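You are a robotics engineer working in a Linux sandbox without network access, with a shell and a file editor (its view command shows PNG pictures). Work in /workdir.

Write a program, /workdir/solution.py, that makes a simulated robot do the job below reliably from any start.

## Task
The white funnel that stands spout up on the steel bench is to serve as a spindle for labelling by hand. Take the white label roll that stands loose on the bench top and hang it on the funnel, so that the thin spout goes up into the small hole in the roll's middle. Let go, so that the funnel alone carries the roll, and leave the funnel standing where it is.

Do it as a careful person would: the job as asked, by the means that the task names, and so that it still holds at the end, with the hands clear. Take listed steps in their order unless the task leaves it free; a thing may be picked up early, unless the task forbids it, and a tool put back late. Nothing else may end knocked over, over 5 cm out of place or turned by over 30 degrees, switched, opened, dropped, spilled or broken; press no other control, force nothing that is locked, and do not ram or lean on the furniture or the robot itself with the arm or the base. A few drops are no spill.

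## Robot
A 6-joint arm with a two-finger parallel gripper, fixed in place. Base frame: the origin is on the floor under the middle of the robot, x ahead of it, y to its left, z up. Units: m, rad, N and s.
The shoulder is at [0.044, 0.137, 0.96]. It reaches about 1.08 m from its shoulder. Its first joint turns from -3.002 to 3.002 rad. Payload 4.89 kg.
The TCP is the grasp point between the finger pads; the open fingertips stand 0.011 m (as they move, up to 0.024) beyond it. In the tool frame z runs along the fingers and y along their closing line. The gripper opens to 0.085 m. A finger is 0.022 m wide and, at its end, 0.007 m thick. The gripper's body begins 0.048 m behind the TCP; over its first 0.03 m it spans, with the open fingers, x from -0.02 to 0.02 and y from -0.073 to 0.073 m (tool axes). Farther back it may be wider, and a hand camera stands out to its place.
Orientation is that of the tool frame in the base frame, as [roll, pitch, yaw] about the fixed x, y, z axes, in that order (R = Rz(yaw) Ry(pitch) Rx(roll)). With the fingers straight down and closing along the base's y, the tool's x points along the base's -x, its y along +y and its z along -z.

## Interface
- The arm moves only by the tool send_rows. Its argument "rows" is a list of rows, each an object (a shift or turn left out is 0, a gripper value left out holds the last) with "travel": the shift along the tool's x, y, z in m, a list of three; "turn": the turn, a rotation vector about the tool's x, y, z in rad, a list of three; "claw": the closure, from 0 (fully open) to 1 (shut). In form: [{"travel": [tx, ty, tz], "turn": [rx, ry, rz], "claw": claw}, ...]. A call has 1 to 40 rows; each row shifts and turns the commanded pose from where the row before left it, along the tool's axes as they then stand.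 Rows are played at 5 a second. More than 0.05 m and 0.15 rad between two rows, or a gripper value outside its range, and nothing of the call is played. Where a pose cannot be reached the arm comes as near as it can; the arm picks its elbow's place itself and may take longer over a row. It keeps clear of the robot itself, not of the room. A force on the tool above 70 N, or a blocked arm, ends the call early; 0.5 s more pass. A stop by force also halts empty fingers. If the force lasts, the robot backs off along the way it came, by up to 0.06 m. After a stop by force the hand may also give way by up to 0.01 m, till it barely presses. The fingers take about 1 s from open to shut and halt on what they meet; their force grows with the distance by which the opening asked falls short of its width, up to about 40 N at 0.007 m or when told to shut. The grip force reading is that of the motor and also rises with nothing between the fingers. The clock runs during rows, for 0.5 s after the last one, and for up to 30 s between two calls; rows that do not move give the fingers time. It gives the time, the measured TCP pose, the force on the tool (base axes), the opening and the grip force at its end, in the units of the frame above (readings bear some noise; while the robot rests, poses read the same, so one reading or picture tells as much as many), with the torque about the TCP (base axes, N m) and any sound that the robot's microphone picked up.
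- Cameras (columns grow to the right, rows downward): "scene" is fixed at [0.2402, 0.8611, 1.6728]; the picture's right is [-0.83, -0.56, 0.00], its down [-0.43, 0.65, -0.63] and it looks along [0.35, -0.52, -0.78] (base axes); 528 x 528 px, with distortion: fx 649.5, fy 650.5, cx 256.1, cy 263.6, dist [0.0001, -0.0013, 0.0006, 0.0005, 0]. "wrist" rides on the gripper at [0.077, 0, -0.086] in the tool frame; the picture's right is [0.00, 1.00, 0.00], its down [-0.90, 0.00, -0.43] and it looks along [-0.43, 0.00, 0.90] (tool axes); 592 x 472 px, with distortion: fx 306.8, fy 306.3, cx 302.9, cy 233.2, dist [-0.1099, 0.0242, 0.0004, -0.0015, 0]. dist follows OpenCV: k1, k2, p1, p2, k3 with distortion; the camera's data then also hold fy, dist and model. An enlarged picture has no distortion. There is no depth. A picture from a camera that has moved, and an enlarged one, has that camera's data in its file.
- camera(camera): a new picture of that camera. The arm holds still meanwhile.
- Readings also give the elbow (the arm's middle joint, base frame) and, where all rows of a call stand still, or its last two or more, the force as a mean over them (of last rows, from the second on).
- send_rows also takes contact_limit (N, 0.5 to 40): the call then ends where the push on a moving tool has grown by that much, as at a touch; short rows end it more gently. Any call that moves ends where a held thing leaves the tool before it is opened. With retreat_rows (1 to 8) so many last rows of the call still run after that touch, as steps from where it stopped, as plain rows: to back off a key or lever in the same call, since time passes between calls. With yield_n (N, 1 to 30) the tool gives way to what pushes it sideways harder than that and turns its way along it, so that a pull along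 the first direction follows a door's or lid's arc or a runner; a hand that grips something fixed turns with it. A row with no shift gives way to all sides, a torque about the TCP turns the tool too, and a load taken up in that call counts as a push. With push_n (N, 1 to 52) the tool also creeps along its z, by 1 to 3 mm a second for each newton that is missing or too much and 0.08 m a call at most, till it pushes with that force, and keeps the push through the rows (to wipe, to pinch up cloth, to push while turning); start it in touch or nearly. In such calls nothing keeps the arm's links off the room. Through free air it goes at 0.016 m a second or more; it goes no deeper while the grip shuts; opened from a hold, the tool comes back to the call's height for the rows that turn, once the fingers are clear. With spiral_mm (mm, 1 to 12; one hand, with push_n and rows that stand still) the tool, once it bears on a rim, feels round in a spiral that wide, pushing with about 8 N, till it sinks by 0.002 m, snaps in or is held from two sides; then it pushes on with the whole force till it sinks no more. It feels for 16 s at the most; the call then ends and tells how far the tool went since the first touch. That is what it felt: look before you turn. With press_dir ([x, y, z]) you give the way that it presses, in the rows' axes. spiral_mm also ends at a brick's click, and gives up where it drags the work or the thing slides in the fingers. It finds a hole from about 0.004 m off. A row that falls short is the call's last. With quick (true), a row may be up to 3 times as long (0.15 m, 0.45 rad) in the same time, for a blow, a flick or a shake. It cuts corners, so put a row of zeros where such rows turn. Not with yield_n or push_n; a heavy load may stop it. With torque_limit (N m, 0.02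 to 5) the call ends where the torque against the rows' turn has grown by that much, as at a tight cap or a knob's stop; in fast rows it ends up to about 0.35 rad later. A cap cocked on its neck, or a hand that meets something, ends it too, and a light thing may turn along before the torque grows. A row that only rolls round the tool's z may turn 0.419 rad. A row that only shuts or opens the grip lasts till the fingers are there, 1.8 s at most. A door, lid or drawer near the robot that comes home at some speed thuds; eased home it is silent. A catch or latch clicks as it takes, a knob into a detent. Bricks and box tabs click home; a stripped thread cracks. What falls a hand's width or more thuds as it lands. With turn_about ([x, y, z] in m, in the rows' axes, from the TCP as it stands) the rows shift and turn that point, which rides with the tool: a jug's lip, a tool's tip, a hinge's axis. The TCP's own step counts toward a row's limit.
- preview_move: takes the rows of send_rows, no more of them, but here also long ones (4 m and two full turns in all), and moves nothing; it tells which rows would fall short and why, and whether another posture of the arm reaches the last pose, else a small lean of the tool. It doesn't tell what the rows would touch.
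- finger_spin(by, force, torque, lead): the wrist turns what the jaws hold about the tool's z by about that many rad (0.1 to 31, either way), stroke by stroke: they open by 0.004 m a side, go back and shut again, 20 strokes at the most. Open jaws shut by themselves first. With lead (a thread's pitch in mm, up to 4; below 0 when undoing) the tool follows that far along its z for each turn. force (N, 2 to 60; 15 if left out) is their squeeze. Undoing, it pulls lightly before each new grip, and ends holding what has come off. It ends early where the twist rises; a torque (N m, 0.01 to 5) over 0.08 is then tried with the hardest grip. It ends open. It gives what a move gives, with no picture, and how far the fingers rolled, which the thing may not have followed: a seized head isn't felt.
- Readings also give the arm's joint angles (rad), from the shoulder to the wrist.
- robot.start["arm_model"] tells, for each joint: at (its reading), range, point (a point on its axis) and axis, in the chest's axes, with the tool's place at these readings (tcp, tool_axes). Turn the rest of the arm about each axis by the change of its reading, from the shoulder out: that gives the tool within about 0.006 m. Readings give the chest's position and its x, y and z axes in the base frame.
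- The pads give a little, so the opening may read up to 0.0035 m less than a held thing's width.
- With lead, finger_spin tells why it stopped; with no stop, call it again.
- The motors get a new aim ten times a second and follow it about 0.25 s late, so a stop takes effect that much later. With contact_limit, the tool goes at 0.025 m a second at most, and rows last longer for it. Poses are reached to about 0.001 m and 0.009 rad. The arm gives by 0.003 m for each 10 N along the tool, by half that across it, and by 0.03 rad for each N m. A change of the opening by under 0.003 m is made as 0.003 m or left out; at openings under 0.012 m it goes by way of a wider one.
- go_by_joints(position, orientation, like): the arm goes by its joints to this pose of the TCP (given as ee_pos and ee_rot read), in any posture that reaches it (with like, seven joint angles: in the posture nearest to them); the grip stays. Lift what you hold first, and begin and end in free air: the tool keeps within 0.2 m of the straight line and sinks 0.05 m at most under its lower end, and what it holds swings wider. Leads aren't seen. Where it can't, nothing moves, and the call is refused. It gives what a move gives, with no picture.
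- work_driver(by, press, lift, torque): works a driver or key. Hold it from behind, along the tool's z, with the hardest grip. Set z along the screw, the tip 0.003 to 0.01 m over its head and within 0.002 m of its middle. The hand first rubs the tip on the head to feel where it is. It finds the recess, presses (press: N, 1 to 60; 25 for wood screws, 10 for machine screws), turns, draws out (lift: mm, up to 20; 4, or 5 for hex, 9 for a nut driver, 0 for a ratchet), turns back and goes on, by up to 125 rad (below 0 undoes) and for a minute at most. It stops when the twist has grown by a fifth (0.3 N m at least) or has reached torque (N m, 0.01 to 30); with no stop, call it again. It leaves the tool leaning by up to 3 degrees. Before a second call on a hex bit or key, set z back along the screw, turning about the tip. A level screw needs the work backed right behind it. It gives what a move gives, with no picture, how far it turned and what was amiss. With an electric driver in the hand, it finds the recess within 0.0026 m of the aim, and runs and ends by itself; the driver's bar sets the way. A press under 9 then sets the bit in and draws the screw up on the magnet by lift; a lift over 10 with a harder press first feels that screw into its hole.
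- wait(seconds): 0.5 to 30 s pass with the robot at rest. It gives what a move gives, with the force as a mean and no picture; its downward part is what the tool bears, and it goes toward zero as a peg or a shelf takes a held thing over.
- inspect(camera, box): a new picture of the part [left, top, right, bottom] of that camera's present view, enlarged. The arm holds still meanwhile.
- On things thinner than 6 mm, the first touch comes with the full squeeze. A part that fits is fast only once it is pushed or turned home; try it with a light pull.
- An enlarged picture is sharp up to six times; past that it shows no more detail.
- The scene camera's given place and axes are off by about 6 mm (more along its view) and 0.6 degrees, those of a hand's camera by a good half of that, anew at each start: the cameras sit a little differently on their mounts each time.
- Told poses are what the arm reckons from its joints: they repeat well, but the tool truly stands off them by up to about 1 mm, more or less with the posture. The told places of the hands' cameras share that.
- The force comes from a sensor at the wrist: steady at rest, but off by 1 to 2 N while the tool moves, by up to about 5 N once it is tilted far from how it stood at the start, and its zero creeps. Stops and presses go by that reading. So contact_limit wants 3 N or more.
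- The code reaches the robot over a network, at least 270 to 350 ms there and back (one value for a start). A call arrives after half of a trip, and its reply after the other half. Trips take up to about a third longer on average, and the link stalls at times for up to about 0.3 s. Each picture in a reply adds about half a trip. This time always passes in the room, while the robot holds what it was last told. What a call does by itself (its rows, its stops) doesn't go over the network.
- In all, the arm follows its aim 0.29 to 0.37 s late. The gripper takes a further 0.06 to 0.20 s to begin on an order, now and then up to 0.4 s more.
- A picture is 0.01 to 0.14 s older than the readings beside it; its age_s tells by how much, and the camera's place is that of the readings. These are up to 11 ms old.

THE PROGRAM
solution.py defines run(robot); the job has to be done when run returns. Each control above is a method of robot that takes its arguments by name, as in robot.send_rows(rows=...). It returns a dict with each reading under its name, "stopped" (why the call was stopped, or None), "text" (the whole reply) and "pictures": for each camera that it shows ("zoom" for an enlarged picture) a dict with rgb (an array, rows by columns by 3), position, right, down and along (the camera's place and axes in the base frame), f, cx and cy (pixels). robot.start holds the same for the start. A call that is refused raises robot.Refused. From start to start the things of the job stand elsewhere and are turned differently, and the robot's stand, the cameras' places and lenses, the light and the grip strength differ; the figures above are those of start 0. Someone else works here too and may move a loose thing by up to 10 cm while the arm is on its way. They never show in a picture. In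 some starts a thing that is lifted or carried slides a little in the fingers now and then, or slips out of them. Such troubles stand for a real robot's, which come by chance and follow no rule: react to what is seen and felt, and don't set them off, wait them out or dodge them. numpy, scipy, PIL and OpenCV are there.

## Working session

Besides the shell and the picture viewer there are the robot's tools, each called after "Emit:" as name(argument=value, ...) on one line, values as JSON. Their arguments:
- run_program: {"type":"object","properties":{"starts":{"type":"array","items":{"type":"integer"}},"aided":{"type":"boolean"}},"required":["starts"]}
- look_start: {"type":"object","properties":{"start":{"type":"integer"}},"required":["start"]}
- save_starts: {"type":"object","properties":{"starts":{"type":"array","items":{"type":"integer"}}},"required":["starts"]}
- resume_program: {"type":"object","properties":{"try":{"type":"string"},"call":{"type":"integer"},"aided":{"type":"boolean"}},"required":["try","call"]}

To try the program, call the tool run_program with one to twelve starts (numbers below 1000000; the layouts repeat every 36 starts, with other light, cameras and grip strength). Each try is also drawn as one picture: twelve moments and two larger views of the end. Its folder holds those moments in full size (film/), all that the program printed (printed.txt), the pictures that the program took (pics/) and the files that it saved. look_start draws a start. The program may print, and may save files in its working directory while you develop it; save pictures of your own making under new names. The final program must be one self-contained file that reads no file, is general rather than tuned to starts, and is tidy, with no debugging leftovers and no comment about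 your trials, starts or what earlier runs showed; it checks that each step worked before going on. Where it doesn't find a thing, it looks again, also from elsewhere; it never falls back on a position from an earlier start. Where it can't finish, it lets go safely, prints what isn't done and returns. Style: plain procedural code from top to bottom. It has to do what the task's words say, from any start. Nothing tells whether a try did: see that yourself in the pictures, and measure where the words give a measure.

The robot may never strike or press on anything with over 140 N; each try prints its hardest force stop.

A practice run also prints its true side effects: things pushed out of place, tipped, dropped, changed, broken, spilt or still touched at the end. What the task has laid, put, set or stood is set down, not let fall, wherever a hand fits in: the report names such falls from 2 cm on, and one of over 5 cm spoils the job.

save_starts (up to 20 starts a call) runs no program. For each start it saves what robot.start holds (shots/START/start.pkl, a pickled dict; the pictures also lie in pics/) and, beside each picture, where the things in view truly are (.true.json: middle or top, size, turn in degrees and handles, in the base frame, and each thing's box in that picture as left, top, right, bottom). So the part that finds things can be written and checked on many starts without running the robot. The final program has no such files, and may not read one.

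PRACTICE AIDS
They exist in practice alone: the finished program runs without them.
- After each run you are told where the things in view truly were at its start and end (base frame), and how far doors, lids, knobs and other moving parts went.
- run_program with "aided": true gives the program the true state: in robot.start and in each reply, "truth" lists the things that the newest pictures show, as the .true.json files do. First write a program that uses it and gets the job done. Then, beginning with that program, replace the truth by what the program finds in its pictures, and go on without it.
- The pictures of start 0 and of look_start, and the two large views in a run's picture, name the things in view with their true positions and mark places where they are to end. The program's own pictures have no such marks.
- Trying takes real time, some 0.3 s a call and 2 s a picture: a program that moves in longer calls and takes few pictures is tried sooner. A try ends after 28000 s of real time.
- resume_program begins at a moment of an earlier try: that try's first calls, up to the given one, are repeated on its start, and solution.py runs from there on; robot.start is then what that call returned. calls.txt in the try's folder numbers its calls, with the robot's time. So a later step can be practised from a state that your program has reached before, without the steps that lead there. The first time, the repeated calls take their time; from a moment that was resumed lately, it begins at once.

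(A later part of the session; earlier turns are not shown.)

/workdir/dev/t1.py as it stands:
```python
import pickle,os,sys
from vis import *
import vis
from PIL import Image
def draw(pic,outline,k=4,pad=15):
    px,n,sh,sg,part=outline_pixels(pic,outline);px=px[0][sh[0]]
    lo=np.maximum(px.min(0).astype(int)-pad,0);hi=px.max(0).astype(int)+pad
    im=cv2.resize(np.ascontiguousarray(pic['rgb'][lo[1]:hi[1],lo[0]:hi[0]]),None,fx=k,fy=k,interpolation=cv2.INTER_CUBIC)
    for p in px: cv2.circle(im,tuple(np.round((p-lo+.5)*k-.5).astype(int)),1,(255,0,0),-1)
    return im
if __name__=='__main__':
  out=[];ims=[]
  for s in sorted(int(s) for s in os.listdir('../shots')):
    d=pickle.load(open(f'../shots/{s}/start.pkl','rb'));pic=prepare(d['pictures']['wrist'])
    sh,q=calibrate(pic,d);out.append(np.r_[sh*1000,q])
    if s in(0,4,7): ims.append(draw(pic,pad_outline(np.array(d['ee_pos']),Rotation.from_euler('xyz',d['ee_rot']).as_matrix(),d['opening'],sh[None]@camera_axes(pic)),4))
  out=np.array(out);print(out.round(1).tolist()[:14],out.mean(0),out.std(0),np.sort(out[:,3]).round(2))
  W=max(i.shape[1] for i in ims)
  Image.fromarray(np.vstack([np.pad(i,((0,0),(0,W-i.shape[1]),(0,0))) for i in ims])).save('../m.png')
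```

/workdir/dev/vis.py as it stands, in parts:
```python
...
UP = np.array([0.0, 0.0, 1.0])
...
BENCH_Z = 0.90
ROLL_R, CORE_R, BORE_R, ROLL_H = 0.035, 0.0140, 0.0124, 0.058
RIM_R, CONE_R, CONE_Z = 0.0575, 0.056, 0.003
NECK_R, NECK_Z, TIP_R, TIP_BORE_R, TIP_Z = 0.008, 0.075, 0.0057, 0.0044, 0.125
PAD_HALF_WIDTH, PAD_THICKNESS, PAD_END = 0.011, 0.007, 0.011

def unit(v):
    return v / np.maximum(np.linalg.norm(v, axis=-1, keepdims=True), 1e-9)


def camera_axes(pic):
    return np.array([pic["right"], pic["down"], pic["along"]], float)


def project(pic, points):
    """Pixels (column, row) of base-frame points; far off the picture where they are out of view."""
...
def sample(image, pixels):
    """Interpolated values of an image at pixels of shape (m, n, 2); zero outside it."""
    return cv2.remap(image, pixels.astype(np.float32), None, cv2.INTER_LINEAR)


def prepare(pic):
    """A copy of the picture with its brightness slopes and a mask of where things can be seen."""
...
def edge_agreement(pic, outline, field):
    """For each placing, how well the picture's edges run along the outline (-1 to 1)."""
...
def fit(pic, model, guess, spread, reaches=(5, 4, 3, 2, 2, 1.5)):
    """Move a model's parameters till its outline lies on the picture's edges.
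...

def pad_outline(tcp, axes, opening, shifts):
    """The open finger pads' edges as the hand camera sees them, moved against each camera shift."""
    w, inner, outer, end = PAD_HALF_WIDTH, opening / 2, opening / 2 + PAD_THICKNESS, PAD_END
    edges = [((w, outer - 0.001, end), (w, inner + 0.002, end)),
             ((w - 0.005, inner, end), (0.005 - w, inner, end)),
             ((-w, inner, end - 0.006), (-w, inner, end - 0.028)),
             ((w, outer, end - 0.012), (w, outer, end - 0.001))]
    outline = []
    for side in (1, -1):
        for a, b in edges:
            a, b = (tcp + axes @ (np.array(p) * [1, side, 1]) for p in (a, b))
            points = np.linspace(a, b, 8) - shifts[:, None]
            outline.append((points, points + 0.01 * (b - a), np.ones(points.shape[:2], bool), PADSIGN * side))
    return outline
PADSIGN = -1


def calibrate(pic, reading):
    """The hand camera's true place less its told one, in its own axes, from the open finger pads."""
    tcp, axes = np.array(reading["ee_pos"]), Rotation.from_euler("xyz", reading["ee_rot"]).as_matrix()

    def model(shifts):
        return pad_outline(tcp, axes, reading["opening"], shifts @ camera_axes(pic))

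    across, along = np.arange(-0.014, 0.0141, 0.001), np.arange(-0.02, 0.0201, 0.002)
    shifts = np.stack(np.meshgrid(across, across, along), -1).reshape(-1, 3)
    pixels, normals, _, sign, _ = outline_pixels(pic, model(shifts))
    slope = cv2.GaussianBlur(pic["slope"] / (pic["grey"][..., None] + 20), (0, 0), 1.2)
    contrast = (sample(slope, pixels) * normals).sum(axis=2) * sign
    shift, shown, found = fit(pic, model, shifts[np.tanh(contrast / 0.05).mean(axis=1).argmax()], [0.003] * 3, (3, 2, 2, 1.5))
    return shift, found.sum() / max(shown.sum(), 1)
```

```bash
cd /workdir/dev; python - <<'E'
s=open('vis.py').read()
a=s.index("def pad_outline");b=s.index("def calibrate")
s=s[:a]+'''def pad_outline(tcp, axes, opening, shifts):
    """The open finger pads' edges as the hand camera sees them, moved against each camera shift."""
    w, inner, outer = PAD_HALF_WIDTH, opening / 2 - PAD_SKIN, opening / 2 + PAD_THICKNESS
    edges = [((w, outer - 0.001, PAD_CORNER), (w, inner + 0.002, PAD_CORNER)),
             ((0.006, inner, PAD_END), (-0.006, inner, PAD_END)),
             ((-w, inner, 0.002), (-w, inner, -0.02)),
             ((w, outer, 0.0), (w, outer, PAD_CORNER - 0.002))]
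    outline = []
    for side in (1, -1):
        for a, b in edges:
            a, b = (tcp + axes @ (np.array(p) * [1, side, 1]) for p in (a, b))
            points = np.linspace(a, b, 8) - shifts[:, None]
            outline.append((points, points + 0.01 * (b - a), np.ones(points.shape[:2], bool), -side))
    return outline


def facing(eye, feet, axes):
    """For round things: frames whose first axis points to the eye's side, and the eye's distance
    from their axis and its height along it."""
    axes = np.broadcast_to(axes, feet.shape)
    height = ((eye - feet) * axes).sum(axis=1, keepdims=True)
    across = eye - feet - height * axes + [1e-7, 2e-7, 0]
    front = unit(across)
    frame = [v[:, None] for v in (feet, front, np.cross(axes, front), axes)]
    return frame, np.linalg.norm(across, axis=1, keepdims=True), height


def on_round(frame, radius, height, angle):
    foot, front, side, axis = frame
    radius, height, angle = (np.asarray(v)[..., None] for v in (radius, height, angle))
    return foot + radius * (np.cos(angle) * front + np.sin(angle) * side) + height * axis


def ring(frame, radius, height, count, sign=0, least_cosine=-1.0):
    """A circle about the axis; it shows as far round from the front as least_cosine tells."""
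    angle = (np.arange(count) + 0.5) * 2 * np.pi / count
    points = on_round(frame, radius, height, angle)
    shown = np.broadcast_to(np.cos(angle) >= least_cosine, points.shape[:2])
    return points, on_round(frame, radius, height, angle + 0.01), shown, sign


def grazing_cosine(low, high, distance, height):
    """Cosine of the angle from the front at which the view grazes a wall from low to high (radius, height)."""
    slant = (low[0] - high[0]) / (high[1] - low[1])
    return (low[0] - slant * (height - low[1])) / distance


def flanks(frame, low, high, distance, height, count):
    """The two straight edges of a round wall's silhouette."""
    cosine = grazing_cosine(low, high, distance, height)
    angle = np.arccos(np.clip(cosine, -1, 1)) * np.repeat([1, -1], count)
    share = np.tile(np.linspace(0.1, 0.9, count), 2)
    points, ahead = (on_round(frame, low[0] + s * (high[0] - low[0]), low[1] + s * (high[1] - low[1]), angle)
                     for s in (share, share + 0.01))
    return points, ahead, np.broadcast_to(np.abs(cosine) < 0.9, angle.shape), 0


def roll_outline(pic, feet, axes=UP, detail=1):
    """Parts: the face's rim, the core, the bore, the flanks and the far end's rim."""
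    frame, distance, height = facing(pic["position"], feet, axes)
    wall = (ROLL_R, 0.0), (ROLL_R, ROLL_H)
    return [ring(frame, ROLL_R, ROLL_H, 20 * detail),
            ring(frame, CORE_R, ROLL_H, 10 * detail, 1),
            ring(frame, BORE_R, ROLL_H, 10 * detail, 1),
            flanks(frame, *wall, distance, height, 4 * detail),
            ring(frame, ROLL_R, 0.0, 20 * detail, 0, grazing_cosine(*wall, distance, height) + 0.1)]


def funnel_outline(pic, feet, detail=1):
    """Parts: the rim, the cone's flanks, the spout's flanks and the outer and inner edge of its tip."""
    frame, distance, height = facing(pic["position"], feet, UP)
    cone, spout = ((CONE_R, CONE_Z), (NECK_R, NECK_Z)), ((NECK_R, NECK_Z), (TIP_R, TIP_Z))
    return [ring(frame, RIM_R, RIM_Z, 30 * detail, 0, grazing_cosine(*cone, distance, height)),
            flanks(frame, *cone, distance, height, 5 * detail),
            flanks(frame, *spout, distance, height, 6 * detail),
            ring(frame, TIP_R, TIP_Z, 6 * detail),
            ring(frame, TIP_BORE_R, TIP_Z, 6 * detail)]


'''+s[b:]
s=s.replace("PAD_HALF_WIDTH, PAD_THICKNESS, PAD_END = 0.011, 0.007, 0.011","PAD_HALF_WIDTH, PAD_THICKNESS, PAD_SKIN, PAD_END, PAD_CORNER = 0.0105, 0.0066, 0.0003, 0.0107, 0.0083")
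s=s.replace("RIM_R, CONE_R, CONE_Z = 0.0575, 0.056, 0.003","RIM_R, RIM_Z, CONE_R, CONE_Z = 0.0575, 0.001, 0.056, 0.003")
open('vis.py','w').write(s)
E
cat > common.py <<'E'
import pickle,glob,json,os
from vis import *
import vis
from t1 import draw
from PIL import Image
def funnel_true(f):
    a=np.radians(f['yaw']);return np.array(f['centre'][:2]+[.9])-.01*np.array([np.cos(a),np.sin(a),0])
def roll_true(r): return np.array(r['centre'])-[0,0,.029]
def load(run):
    log=pickle.load(open(run+'/log.pkl','rb'));out=[];shift=None
    for t,r,tr in log:
        if t=='fun_far': shift,q=calibrate(prepare(r['pictures']['wrist']),r)
    for t,r,tr in log:
        for k,p in r['pictures'].items():
            p=prepare(p)
            if k!='scene': p['position']=p['position']+shift@camera_axes(p)
            out.append((t,k,p,r,tr))
    return out,shift,q
def sheet(ims,W=4,size=450,name='../m.png'):
    im=Image.new('RGB',(W*size,((len(ims)+W-1)//W)*size))
    for i,a in enumerate(ims):
        a=Image.fromarray(a);k=size/max(a.size);a=a.resize((int(a.width*k),int(a.height*k)),Image.BICUBIC);im.paste(a,((i%W)*size,(i//W)*size))
    im.save(name)
E
cat > t3.py <<'E'
from common import *
ims=[]
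for run in sorted(glob.glob('../runs/006*')):
    L,shift,q=load(run);print(run,(shift*1000).round(1),round(q,2))
    for t,k,p,r,tr in L:
        if k=='wrist' and t in('roll_far','roll_near'):
            g=roll_true(tr['label roll']);v,sh,f=fit(p,lambda v:roll_outline(p,v,detail=3),g,[.005]*3)
            print('  ',t,((v-g)*1000).round(1),(f/np.maximum(sh,1)).round(2))
            if t=='roll_near' and len(ims)<4: ims.append(draw(p,roll_outline(p,v[None],detail=3)))
        if k=='wrist' and t in('fun_far',):
            g=funnel_true(tr['funnel']);v,sh,f=fit(p,lambda v:funnel_outline(p,v,detail=3),g,[.005]*3)
            print('  ',t,((v-g)*1000).round(1),(f/np.maximum(sh,1)).round(2))
            if len(ims)<6: ims.append(draw(p,funnel_outline(p,v[None],detail=3)))
sheet(ims,3,500)
E
python t3.py
```

```text
../runs/006_start0 [-4.5  1.  -3. ] 0.97
   fun_far [-1.8 -1.4  4.6] [0.92 0.   0.97 0.17 0.22]
   roll_far [-1.9 -3.2  2.1] [1.   0.   0.   1.   0.77]
   roll_near [-1.3 -1.6  1. ] [0.98 0.   0.   0.88 0.58]
../runs/006_start1 [-0.7 -3.5  1.8] 0.88
   fun_far [-0.9  0.9  5.6] [0.93 0.   0.83 0.   0.06]
   roll_far [-2.5 -1.5  3.7] [1.   0.   0.   1.   0.86]
   roll_near [-1.7 -0.5  1.7] [1.   0.   0.   0.92 1.  ]
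../runs/006_start12 [-4.8 -3.2  1.4] 0.91
   fun_far [-1.1  2.2  6. ] [0.93 0.   0.94 0.11 0.17]
   roll_far [-2.4 -0.8  4.3] [0.98 0.   0.   1.   0.68]
   roll_near [-1.2 -0.4  2.8] [0.93 0.   0.   1.   1.  ]
../runs/006_start3 [-3.2  1.7 -7.9] 0.98
   fun_far [-1.2 -0.5  4.7] [0.91 0.   0.89 0.17 0.39]
   roll_far [-1.7 -2.5  3.3] [0.98 0.   0.   1.   0.77]
   roll_near [-0.6 -1.   2.3] [0.98 0.   0.   1.   1.  ]
../runs/006_start4 [ 4.1 -0.2 10.7] 0.86
   fun_far [ 0.8 -1.6  4.7] [0.97 0.   0.86 0.22 0.22]
   roll_far [ 1.6 -2.9  3.3] [0.97 0.   0.   0.96 0.86]
   roll_near [ 0.7 -1.5  2.3] [0.95 0.   0.   0.67 1.  ]
../runs/006_start7 [ 1.  -0.4  8.9] 0.78
   fun_far [-0.8 -0.2  5.4] [0.92 0.77 1.   0.28 0.17]
   roll_far [-0.5 -2.5  3.7] [0.98 0.   0.   0.92 0.83]
   roll_near [ 0.  -1.   2.1] [0.98 0.   0.   0.96 0.67]
   roll_far [-0.9 -2.5  3.7] [0.97 0.   0.   0.96 0.96]
   roll_near [-0.3 -0.7  1.9] [0.98 0.   0.   0.88 0.89]
   roll_far [-0.9 -2.5  4.1] [0.77 0.   0.   1.   0.96]
   roll_near [-0.1 -0.7  2.2] [0.98 0.   0.   0.92 0.89]
```

View /workdir/m.png

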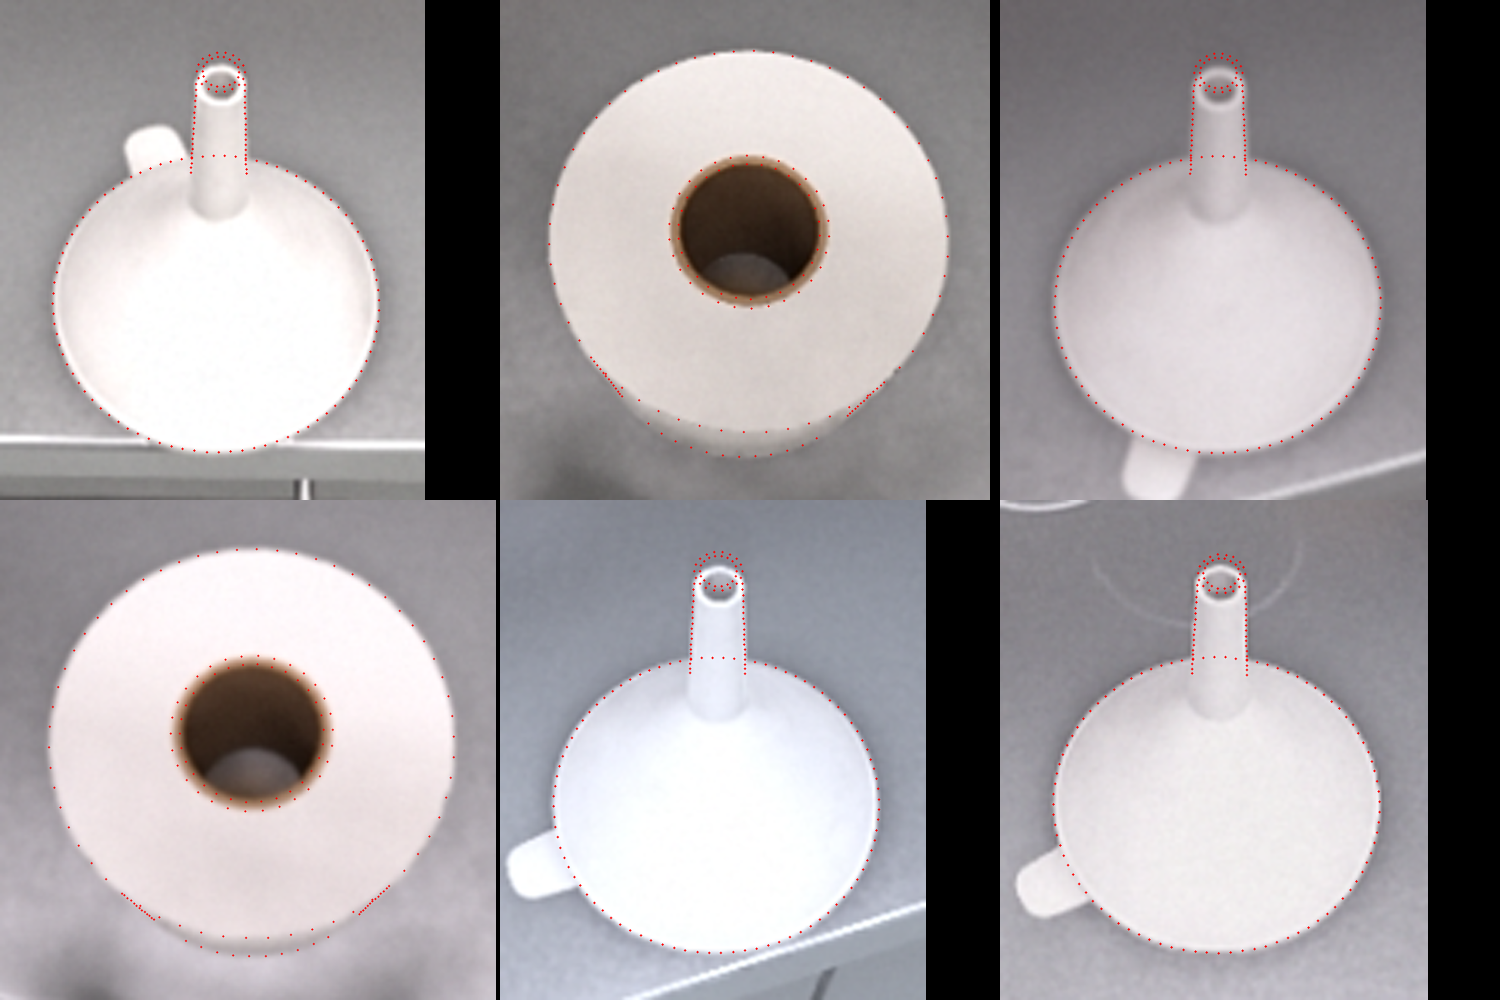

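```bash
cd /workdir/dev; python - <<'E'
s=open('vis.py').read()
s=s.replace("ring(frame, CORE_R, ROLL_H, 10 * detail, 1)","ring(frame, CORE_R, ROLL_H, 10 * detail, -1)").replace("ring(frame, BORE_R, ROLL_H, 10 * detail, 1)","ring(frame, BORE_R, ROLL_H, 10 * detail, -1)")
s+='''

def colours_on(pic, frame, radius, height, count):
    """Colours on a circle about the axis, and which of its points are in view."""
    pixels = project(pic, ring(frame, radius, height, count)[0])
    return sample(pic["colour"], pixels), sample(pic["free"], pixels) > 0.99


def mean_colour(pic, frame, radius, height, count=8):
    colours, shown = colours_on(pic, frame, radius, height, count)
    return (colours * shown[..., None]).sum(axis=1) / np.maximum(shown.sum(axis=1, keepdims=True), 1) + 1


def whiteness(colour):
    """1 for a light, colourless surface, falling to 0 for a dark or coloured one."""
    tint = np.ptp(colour, axis=1) / colour.max(axis=1)
    return np.clip((0.4 - tint) / 0.15, 0, 1) * np.clip((colour.mean(axis=1) - 30) / 40, 0, 1)


def roll_likeness(pic, feet, axes=UP):
    """0 to 1: a white face with a dark, brownish core in its middle."""
    frame = facing(pic["position"], feet, axes)[0]
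    face = mean_colour(pic, frame, 0.024, ROLL_H)
    core = mean_colour(pic, frame, 0.0105, ROLL_H) / face
    darker = np.clip((0.85 - core.mean(axis=1)) / 0.3, 0, 1)
    browner = np.clip((core[:, 0] - core[:, 2]) / core[:, 0] / 0.15, 0, 1)
    return whiteness(face) * darker * (0.5 + 0.5 * browner)


def funnel_likeness(pic, feet):
    """0 to 1: a white, evenly shaded cone."""
    frame = facing(pic["position"], feet, UP)[0]
    front = np.linspace(-1.3, 1.3, 7)
    pixels = project(pic, np.concatenate([on_round(frame, r, h, front) for r, h in ((0.046, 0.018), (0.035, 0.034), (0.024, 0.05))], axis=1))
    shown = sample(pic["free"], pixels) > 0.99
    count = np.maximum(shown.sum(axis=1), 1)
    colour = (sample(pic["colour"], pixels) * shown[..., None]).sum(axis=1) / count[:, None] + 1
    rough = (np.linalg.norm(sample(pic["slope"], pixels), axis=2) * shown).sum(axis=1) / count / colour.mean(axis=1)
    return np.where(shown.any(axis=1), whiteness(colour) * np.clip((0.08 - rough) / 0.05, 0, 1), 0.8)


def bench_grid(pic, height, near, radius, pitch):
    """Feet on the bench, about pitch pixels apart, of things whose point at that height is in view."""
    rows, columns = pic["grey"].shape
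    u, v = np.meshgrid(np.arange(0, columns, pitch), np.arange(0, rows, pitch))
    matrix = np.array([[pic["f"], 0, pic["cx"]], [0, pic.get("fy", pic["f"]), pic["cy"]], [0, 0, 1]], float)
    flat = cv2.undistortPoints(np.stack([u, v], -1).reshape(-1, 1, 2).astype(float), matrix, np.array(pic.get("dist", np.zeros(5)), float))[:, 0]
    rays = np.c_[flat, np.ones(len(flat))] @ camera_axes(pic)
    rays = rays[rays[:, 2] < -0.1]
    feet = pic["position"] + rays * ((BENCH_Z + height - pic["position"][2]) / rays[:, 2:]) - height * UP
    return feet[np.linalg.norm(feet[:, :2] - near[:2], axis=1) < radius]


def search(pic, model, likeness, starts, spread, tries=6):
    """Placings of a model that the picture bears out, as (score, parameters), best first."""
    field = cv2.GaussianBlur(pic["direction"], (0, 0), 1.2)
    scores = np.zeros(len(starts))
    for first in range(0, len(starts), 4000):
        batch = np.arange(first, min(first + 4000, len(starts)))
        like = likeness(starts[batch])
        batch, like = batch[like > 0.2], like[like > 0.2]
        if len(batch):
            scores[batch] = like * edge_agreement(pic, model(starts[batch], 1), field)
    found = []
    while len(found) < tries and scores.size and scores.max() > 0.05:
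        start = starts[scores.argmax()]
        scores[(np.abs(starts - start) < 2 * np.array(spread)).all(axis=1)] = 0
        values, shown, on_edge = fit(pic, lambda v: model(v, 3), start, spread, (3, 3, 2, 2, 1.5))
        found.append((float(likeness(values[None])[0] * edge_agreement(pic, model(values[None], 3), pic["direction"])[0]), values, shown, on_edge))
    return sorted(found, key=lambda f: -f[0])


def on_bench(xy):
    return np.c_[xy[:, :2], np.full(len(xy), BENCH_Z)]


def find_funnel(pic, near, radius):
    starts = bench_grid(pic, 0.07, near, radius, 2)[:, :2]
    return search(pic, lambda v, detail: funnel_outline(pic, on_bench(v), detail), lambda v: funnel_likeness(pic, on_bench(v)), starts, [0.005] * 2)


def find_roll(pic, near, radius):
    starts = bench_grid(pic, ROLL_H, near, radius, 2)[:, :2]
    return search(pic, lambda v, detail: roll_outline(pic, on_bench(v), UP, detail), lambda v: roll_likeness(pic, on_bench(v)), starts, [0.005] * 2)
'''
open('vis.py','w').write(s)
E
cat > t4.py <<'E'
from common import *
import time
for s in sorted(int(s) for s in os.listdir('../shots')):
    d=pickle.load(open(f'../shots/{s}/start.pkl','rb'));pic=prepare(d['pictures']['scene'])
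    t={x['name']:x for x in json.load(open(f'../shots/{s}/pics/000_scene.true.json'))['things']}
    o=f'{s:3d}'
    for fn,g in((find_roll,roll_true(t['label roll'])),(find_funnel,funnel_true(t['funnel']))):
        t0=time.time();F=fn(pic,np.zeros(3),1.3)
        e=[np.linalg.norm(f[1]-g[:2]) for f in F]
        good=[f for f,x in zip(F,e) if x<.05];bad=[f[0] for f,x in zip(F,e) if x>=.05]
        o+=f' | {good[0][0] if good else 0:.2f} vs {max(bad+[0]):.2f} err {e[0]*1000:3.0f} {(good[0][3]/np.maximum(good[0][2],1)).round(1) if good else 0} {time.time()-t0:.1f}s'
    print(o)
E
python t4.py
```

```text
  0 | 0.89 vs 0.26 err   4 [1.  1.  1.  0.8 1. ] 0.3s | 0.62 vs 0.28 err   9 [1.  0.8 0.9 0.4 0.3] 1.5s
  1 | 0.87 vs 0.10 err   6 [1.  1.  1.  0.8 1. ] 0.3s | 0.78 vs 0.50 err   3 [1.  0.  0.7 0.8 1. ] 1.2s
  2 | 0.91 vs 0.16 err   1 [1. 1. 1. 1. 1.] 0.3s | 0.85 vs 0.27 err   1 [0.9 0.8 1.  1.  1. ] 1.1s
  3 | 0.73 vs 0.35 err  29 [0.7 1.  1.  1.  1. ] 0.3s | 0.70 vs 0.52 err  25 [0.9 0.  0.9 0.6 0.7] 1.3s
  4 | 0.78 vs 0.13 err  18 [0.8 1.  1.  1.  1. ] 0.3s | 0.78 vs 0.46 err  16 [1.  0.  0.9 0.9 1. ] 1.3s
  5 | 0.87 vs 0.13 err   9 [1.  1.  1.  1.  0.9] 0.3s | 0.67 vs 0.00 err   8 [1.  0.7 0.9 0.7 0.6] 1.3s
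  6 | 0.90 vs 0.10 err   9 [1. 1. 1. 1. 1.] 0.3s | 0.75 vs 0.53 err   9 [0.9 0.  0.9 0.8 1. ] 1.4s
  7 | 0.83 vs 0.13 err  17 [1.  1.  1.  0.8 0.9] 0.3s | 0.75 vs 0.40 err  17 [0.9 0.  0.9 0.8 1. ] 1.2s
  8 | 0.66 vs 0.35 err   3 [0.6 0.7 0.9 0.6 0.8] 0.3s | 0.76 vs 0.28 err   7 [1.  0.9 0.9 1.  0.9] 1.4s
  9 | 0.87 vs 0.20 err   7 [1.  1.  1.  1.  0.7] 0.2s | 0.79 vs 0.36 err   6 [1.  0.8 1.  0.8 0.9] 0.9s
 10 | 0.84 vs 0.13 err   5 [1.  1.  1.  1.  0.9] 0.3s | 0.63 vs 0.38 err   2 [0.9 0.  0.9 0.9 0.8] 1.2s
 11 | 0.93 vs 0.08 err  11 [1.  1.  1.  1.  0.9] 0.3s | 0.68 vs 0.50 err  13 [0.9 0.  0.6 1.  0.7] 1.4s
 12 | 0.91 vs 0.14 err  10 [1. 1. 1. 1. 1.] 0.3s | 0.74 vs 0.38 err  16 [0.9 0.9 0.9 0.9 0.8] 1.5s
 13 | 0.93 vs 0.17 err   8 [1. 1. 1. 1. 1.] 0.3s | 0.76 vs 0.32 err   7 [0.9 0.7 0.9 1.  1. ] 1.5s
 14 | 0.87 vs 0.13 err  20 [1.  1.  1.  0.9 0.9] 0.3s | 0.69 vs 0.41 err  35 [0.9 0.9 0.9 0.7 0.7] 1.1s
 15 | 0.84 vs 0.19 err   3 [1.  1.  1.  0.9 1. ] 0.3s | 0.67 vs 0.36 err   4 [1.  0.7 0.9 0.7 0.7] 1.5s
 16 | 0.90 vs 0.10 err  10 [1. 1. 1. 1. 1.] 0.2s | 0.72 vs 0.33 err  10 [1.  0.8 0.6 0.3 0.6] 1.2s
 17 | 0.90 vs 0.20 err  15 [1.  1.  1.  1.  0.9] 0.3s | 0.85 vs 0.35 err  15 [1.  0.9 1.  0.9 0.9] 1.1s
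 18 | 0.88 vs 0.16 err   4 [0.9 0.9 1.  0.7 0.9] 0.3s | 0.78 vs 0.31 err   5 [0.9 0.8 0.9 1.  0.9] 1.3s
 19 | 0.88 vs 0.15 err  20 [1.  1.  1.  1.  0.7] 0.3s | 0.77 vs 0.69 err  18 [0.9 0.  0.7 0.8 0.7] 1.3s
 20 | 0.88 vs 0.11 err   9 [1.  1.  1.  0.7 0.9] 0.3s | 0.79 vs 0.61 err   6 [1.  0.  0.8 0.9 0.7] 1.3s
 21 | 0.92 vs 0.13 err  18 [1.  1.  1.  1.  0.9] 0.2s | 0.76 vs 0.37 err  15 [0.9 0.9 1.  0.7 0.7] 1.1s
 22 | 0.85 vs 0.11 err  15 [1.  1.  1.  0.8 1. ] 0.3s | 0.77 vs 0.48 err  11 [1.  0.  0.8 0.6 0.9] 1.5s
 23 | 0.88 vs 0.14 err   9 [0.9 1.  1.  1.  0.9] 0.3s | 0.70 vs 0.38 err   5 [1.  0.8 0.8 0.7 0.8] 1.4s
 24 | 0.84 vs 0.08 err  12 [1.  1.  1.  1.  0.8] 0.2s | 0.86 vs 0.40 err  13 [1.  1.  1.  0.9 0.9] 1.1s
 25 | 0.87 vs 0.13 err   8 [1.  1.  1.  1.  0.9] 0.3s | 0.71 vs 0.24 err  10 [0.9 0.5 0.9 0.9 0.9] 1.5s
 26 | 0.90 vs 0.15 err  16 [1.  1.  1.  0.9 0.9] 0.2s | 0.75 vs 0.00 err  30 [1.  1.  0.9 0.9 0.8] 1.0s
 27 | 0.82 vs 0.11 err   5 [0.8 0.8 0.9 0.6 0.9] 0.3s | 0.82 vs 0.49 err   4 [0.9 0.  0.9 0.6 0.9] 1.3s
 28 | 0.89 vs 0.18 err   5 [1.  1.  1.  0.8 0.9] 0.3s | 0.75 vs 0.45 err   4 [1.  0.  0.9 0.8 0.7] 1.5s
 29 | 0.87 vs 0.14 err   9 [1.  0.8 1.  0.7 1. ] 0.3s | 0.71 vs 0.31 err   7 [1.  0.7 0.5 0.9 0.8] 1.2s
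 30 | 0.87 vs 0.09 err   9 [0.8 1.  1.  1.  0.9] 0.2s | 0.83 vs 0.41 err  13 [0.9 1.  1.  0.9 0.9] 1.1s
 31 | 0.93 vs 0.07 err   4 [1.  1.  1.  0.9 1. ] 0.3s | 0.61 vs 0.64 err 349 [0.7 0.  0.9 0.6 0.9] 1.6s
 32 | 0.84 vs 0.29 err  19 [0.9 1.  1.  1.  1. ] 0.3s | 0.84 vs 0.37 err  10 [1.  0.  1.  0.9 1. ] 1.4s
 33 | 0.86 vs 0.10 err  10 [1.  1.  1.  0.7 0.9] 0.3s | 0.69 vs 0.39 err   8 [0.8 0.  1.  0.7 0.9] 1.2s
 34 | 0.91 vs 0.11 err  19 [1.  1.  1.  1.  0.9] 0.3s | 0.58 vs 0.46 err  19 [0.9 0.  0.9 0.3 0.4] 1.7s
 35 | 0.84 vs 0.11 err   5 [0.8 1.  1.  1.  0.7] 0.2s | 0.81 vs 0.32 err   6 [1.  1.  1.  0.6 0.6] 0.9s
 36 | 0.85 vs 0.13 err   5 [1.  1.  1.  0.8 0.9] 0.2s | 0.78 vs 0.39 err  12 [0.9 0.9 1.  0.7 0.8] 1.0s
 37 | 0.89 vs 0.17 err  14 [1.  1.  1.  0.7 1. ] 0.3s | 0.69 vs 0.35 err  18 [1.  1.  0.8 0.9 0.9] 1.4s
 72 | 0.93 vs 0.10 err   9 [1.  1.  1.  0.8 1. ] 0.3s | 0.70 vs 0.37 err   4 [1.  0.8 1.  0.4 0.6] 1.0s
 73 | 0.89 vs 0.16 err   4 [1. 1. 1. 1. 1.] 0.3s | 0.66 vs 0.48 err   4 [0.6 0.  1.  0.8 1. ] 1.5s
```

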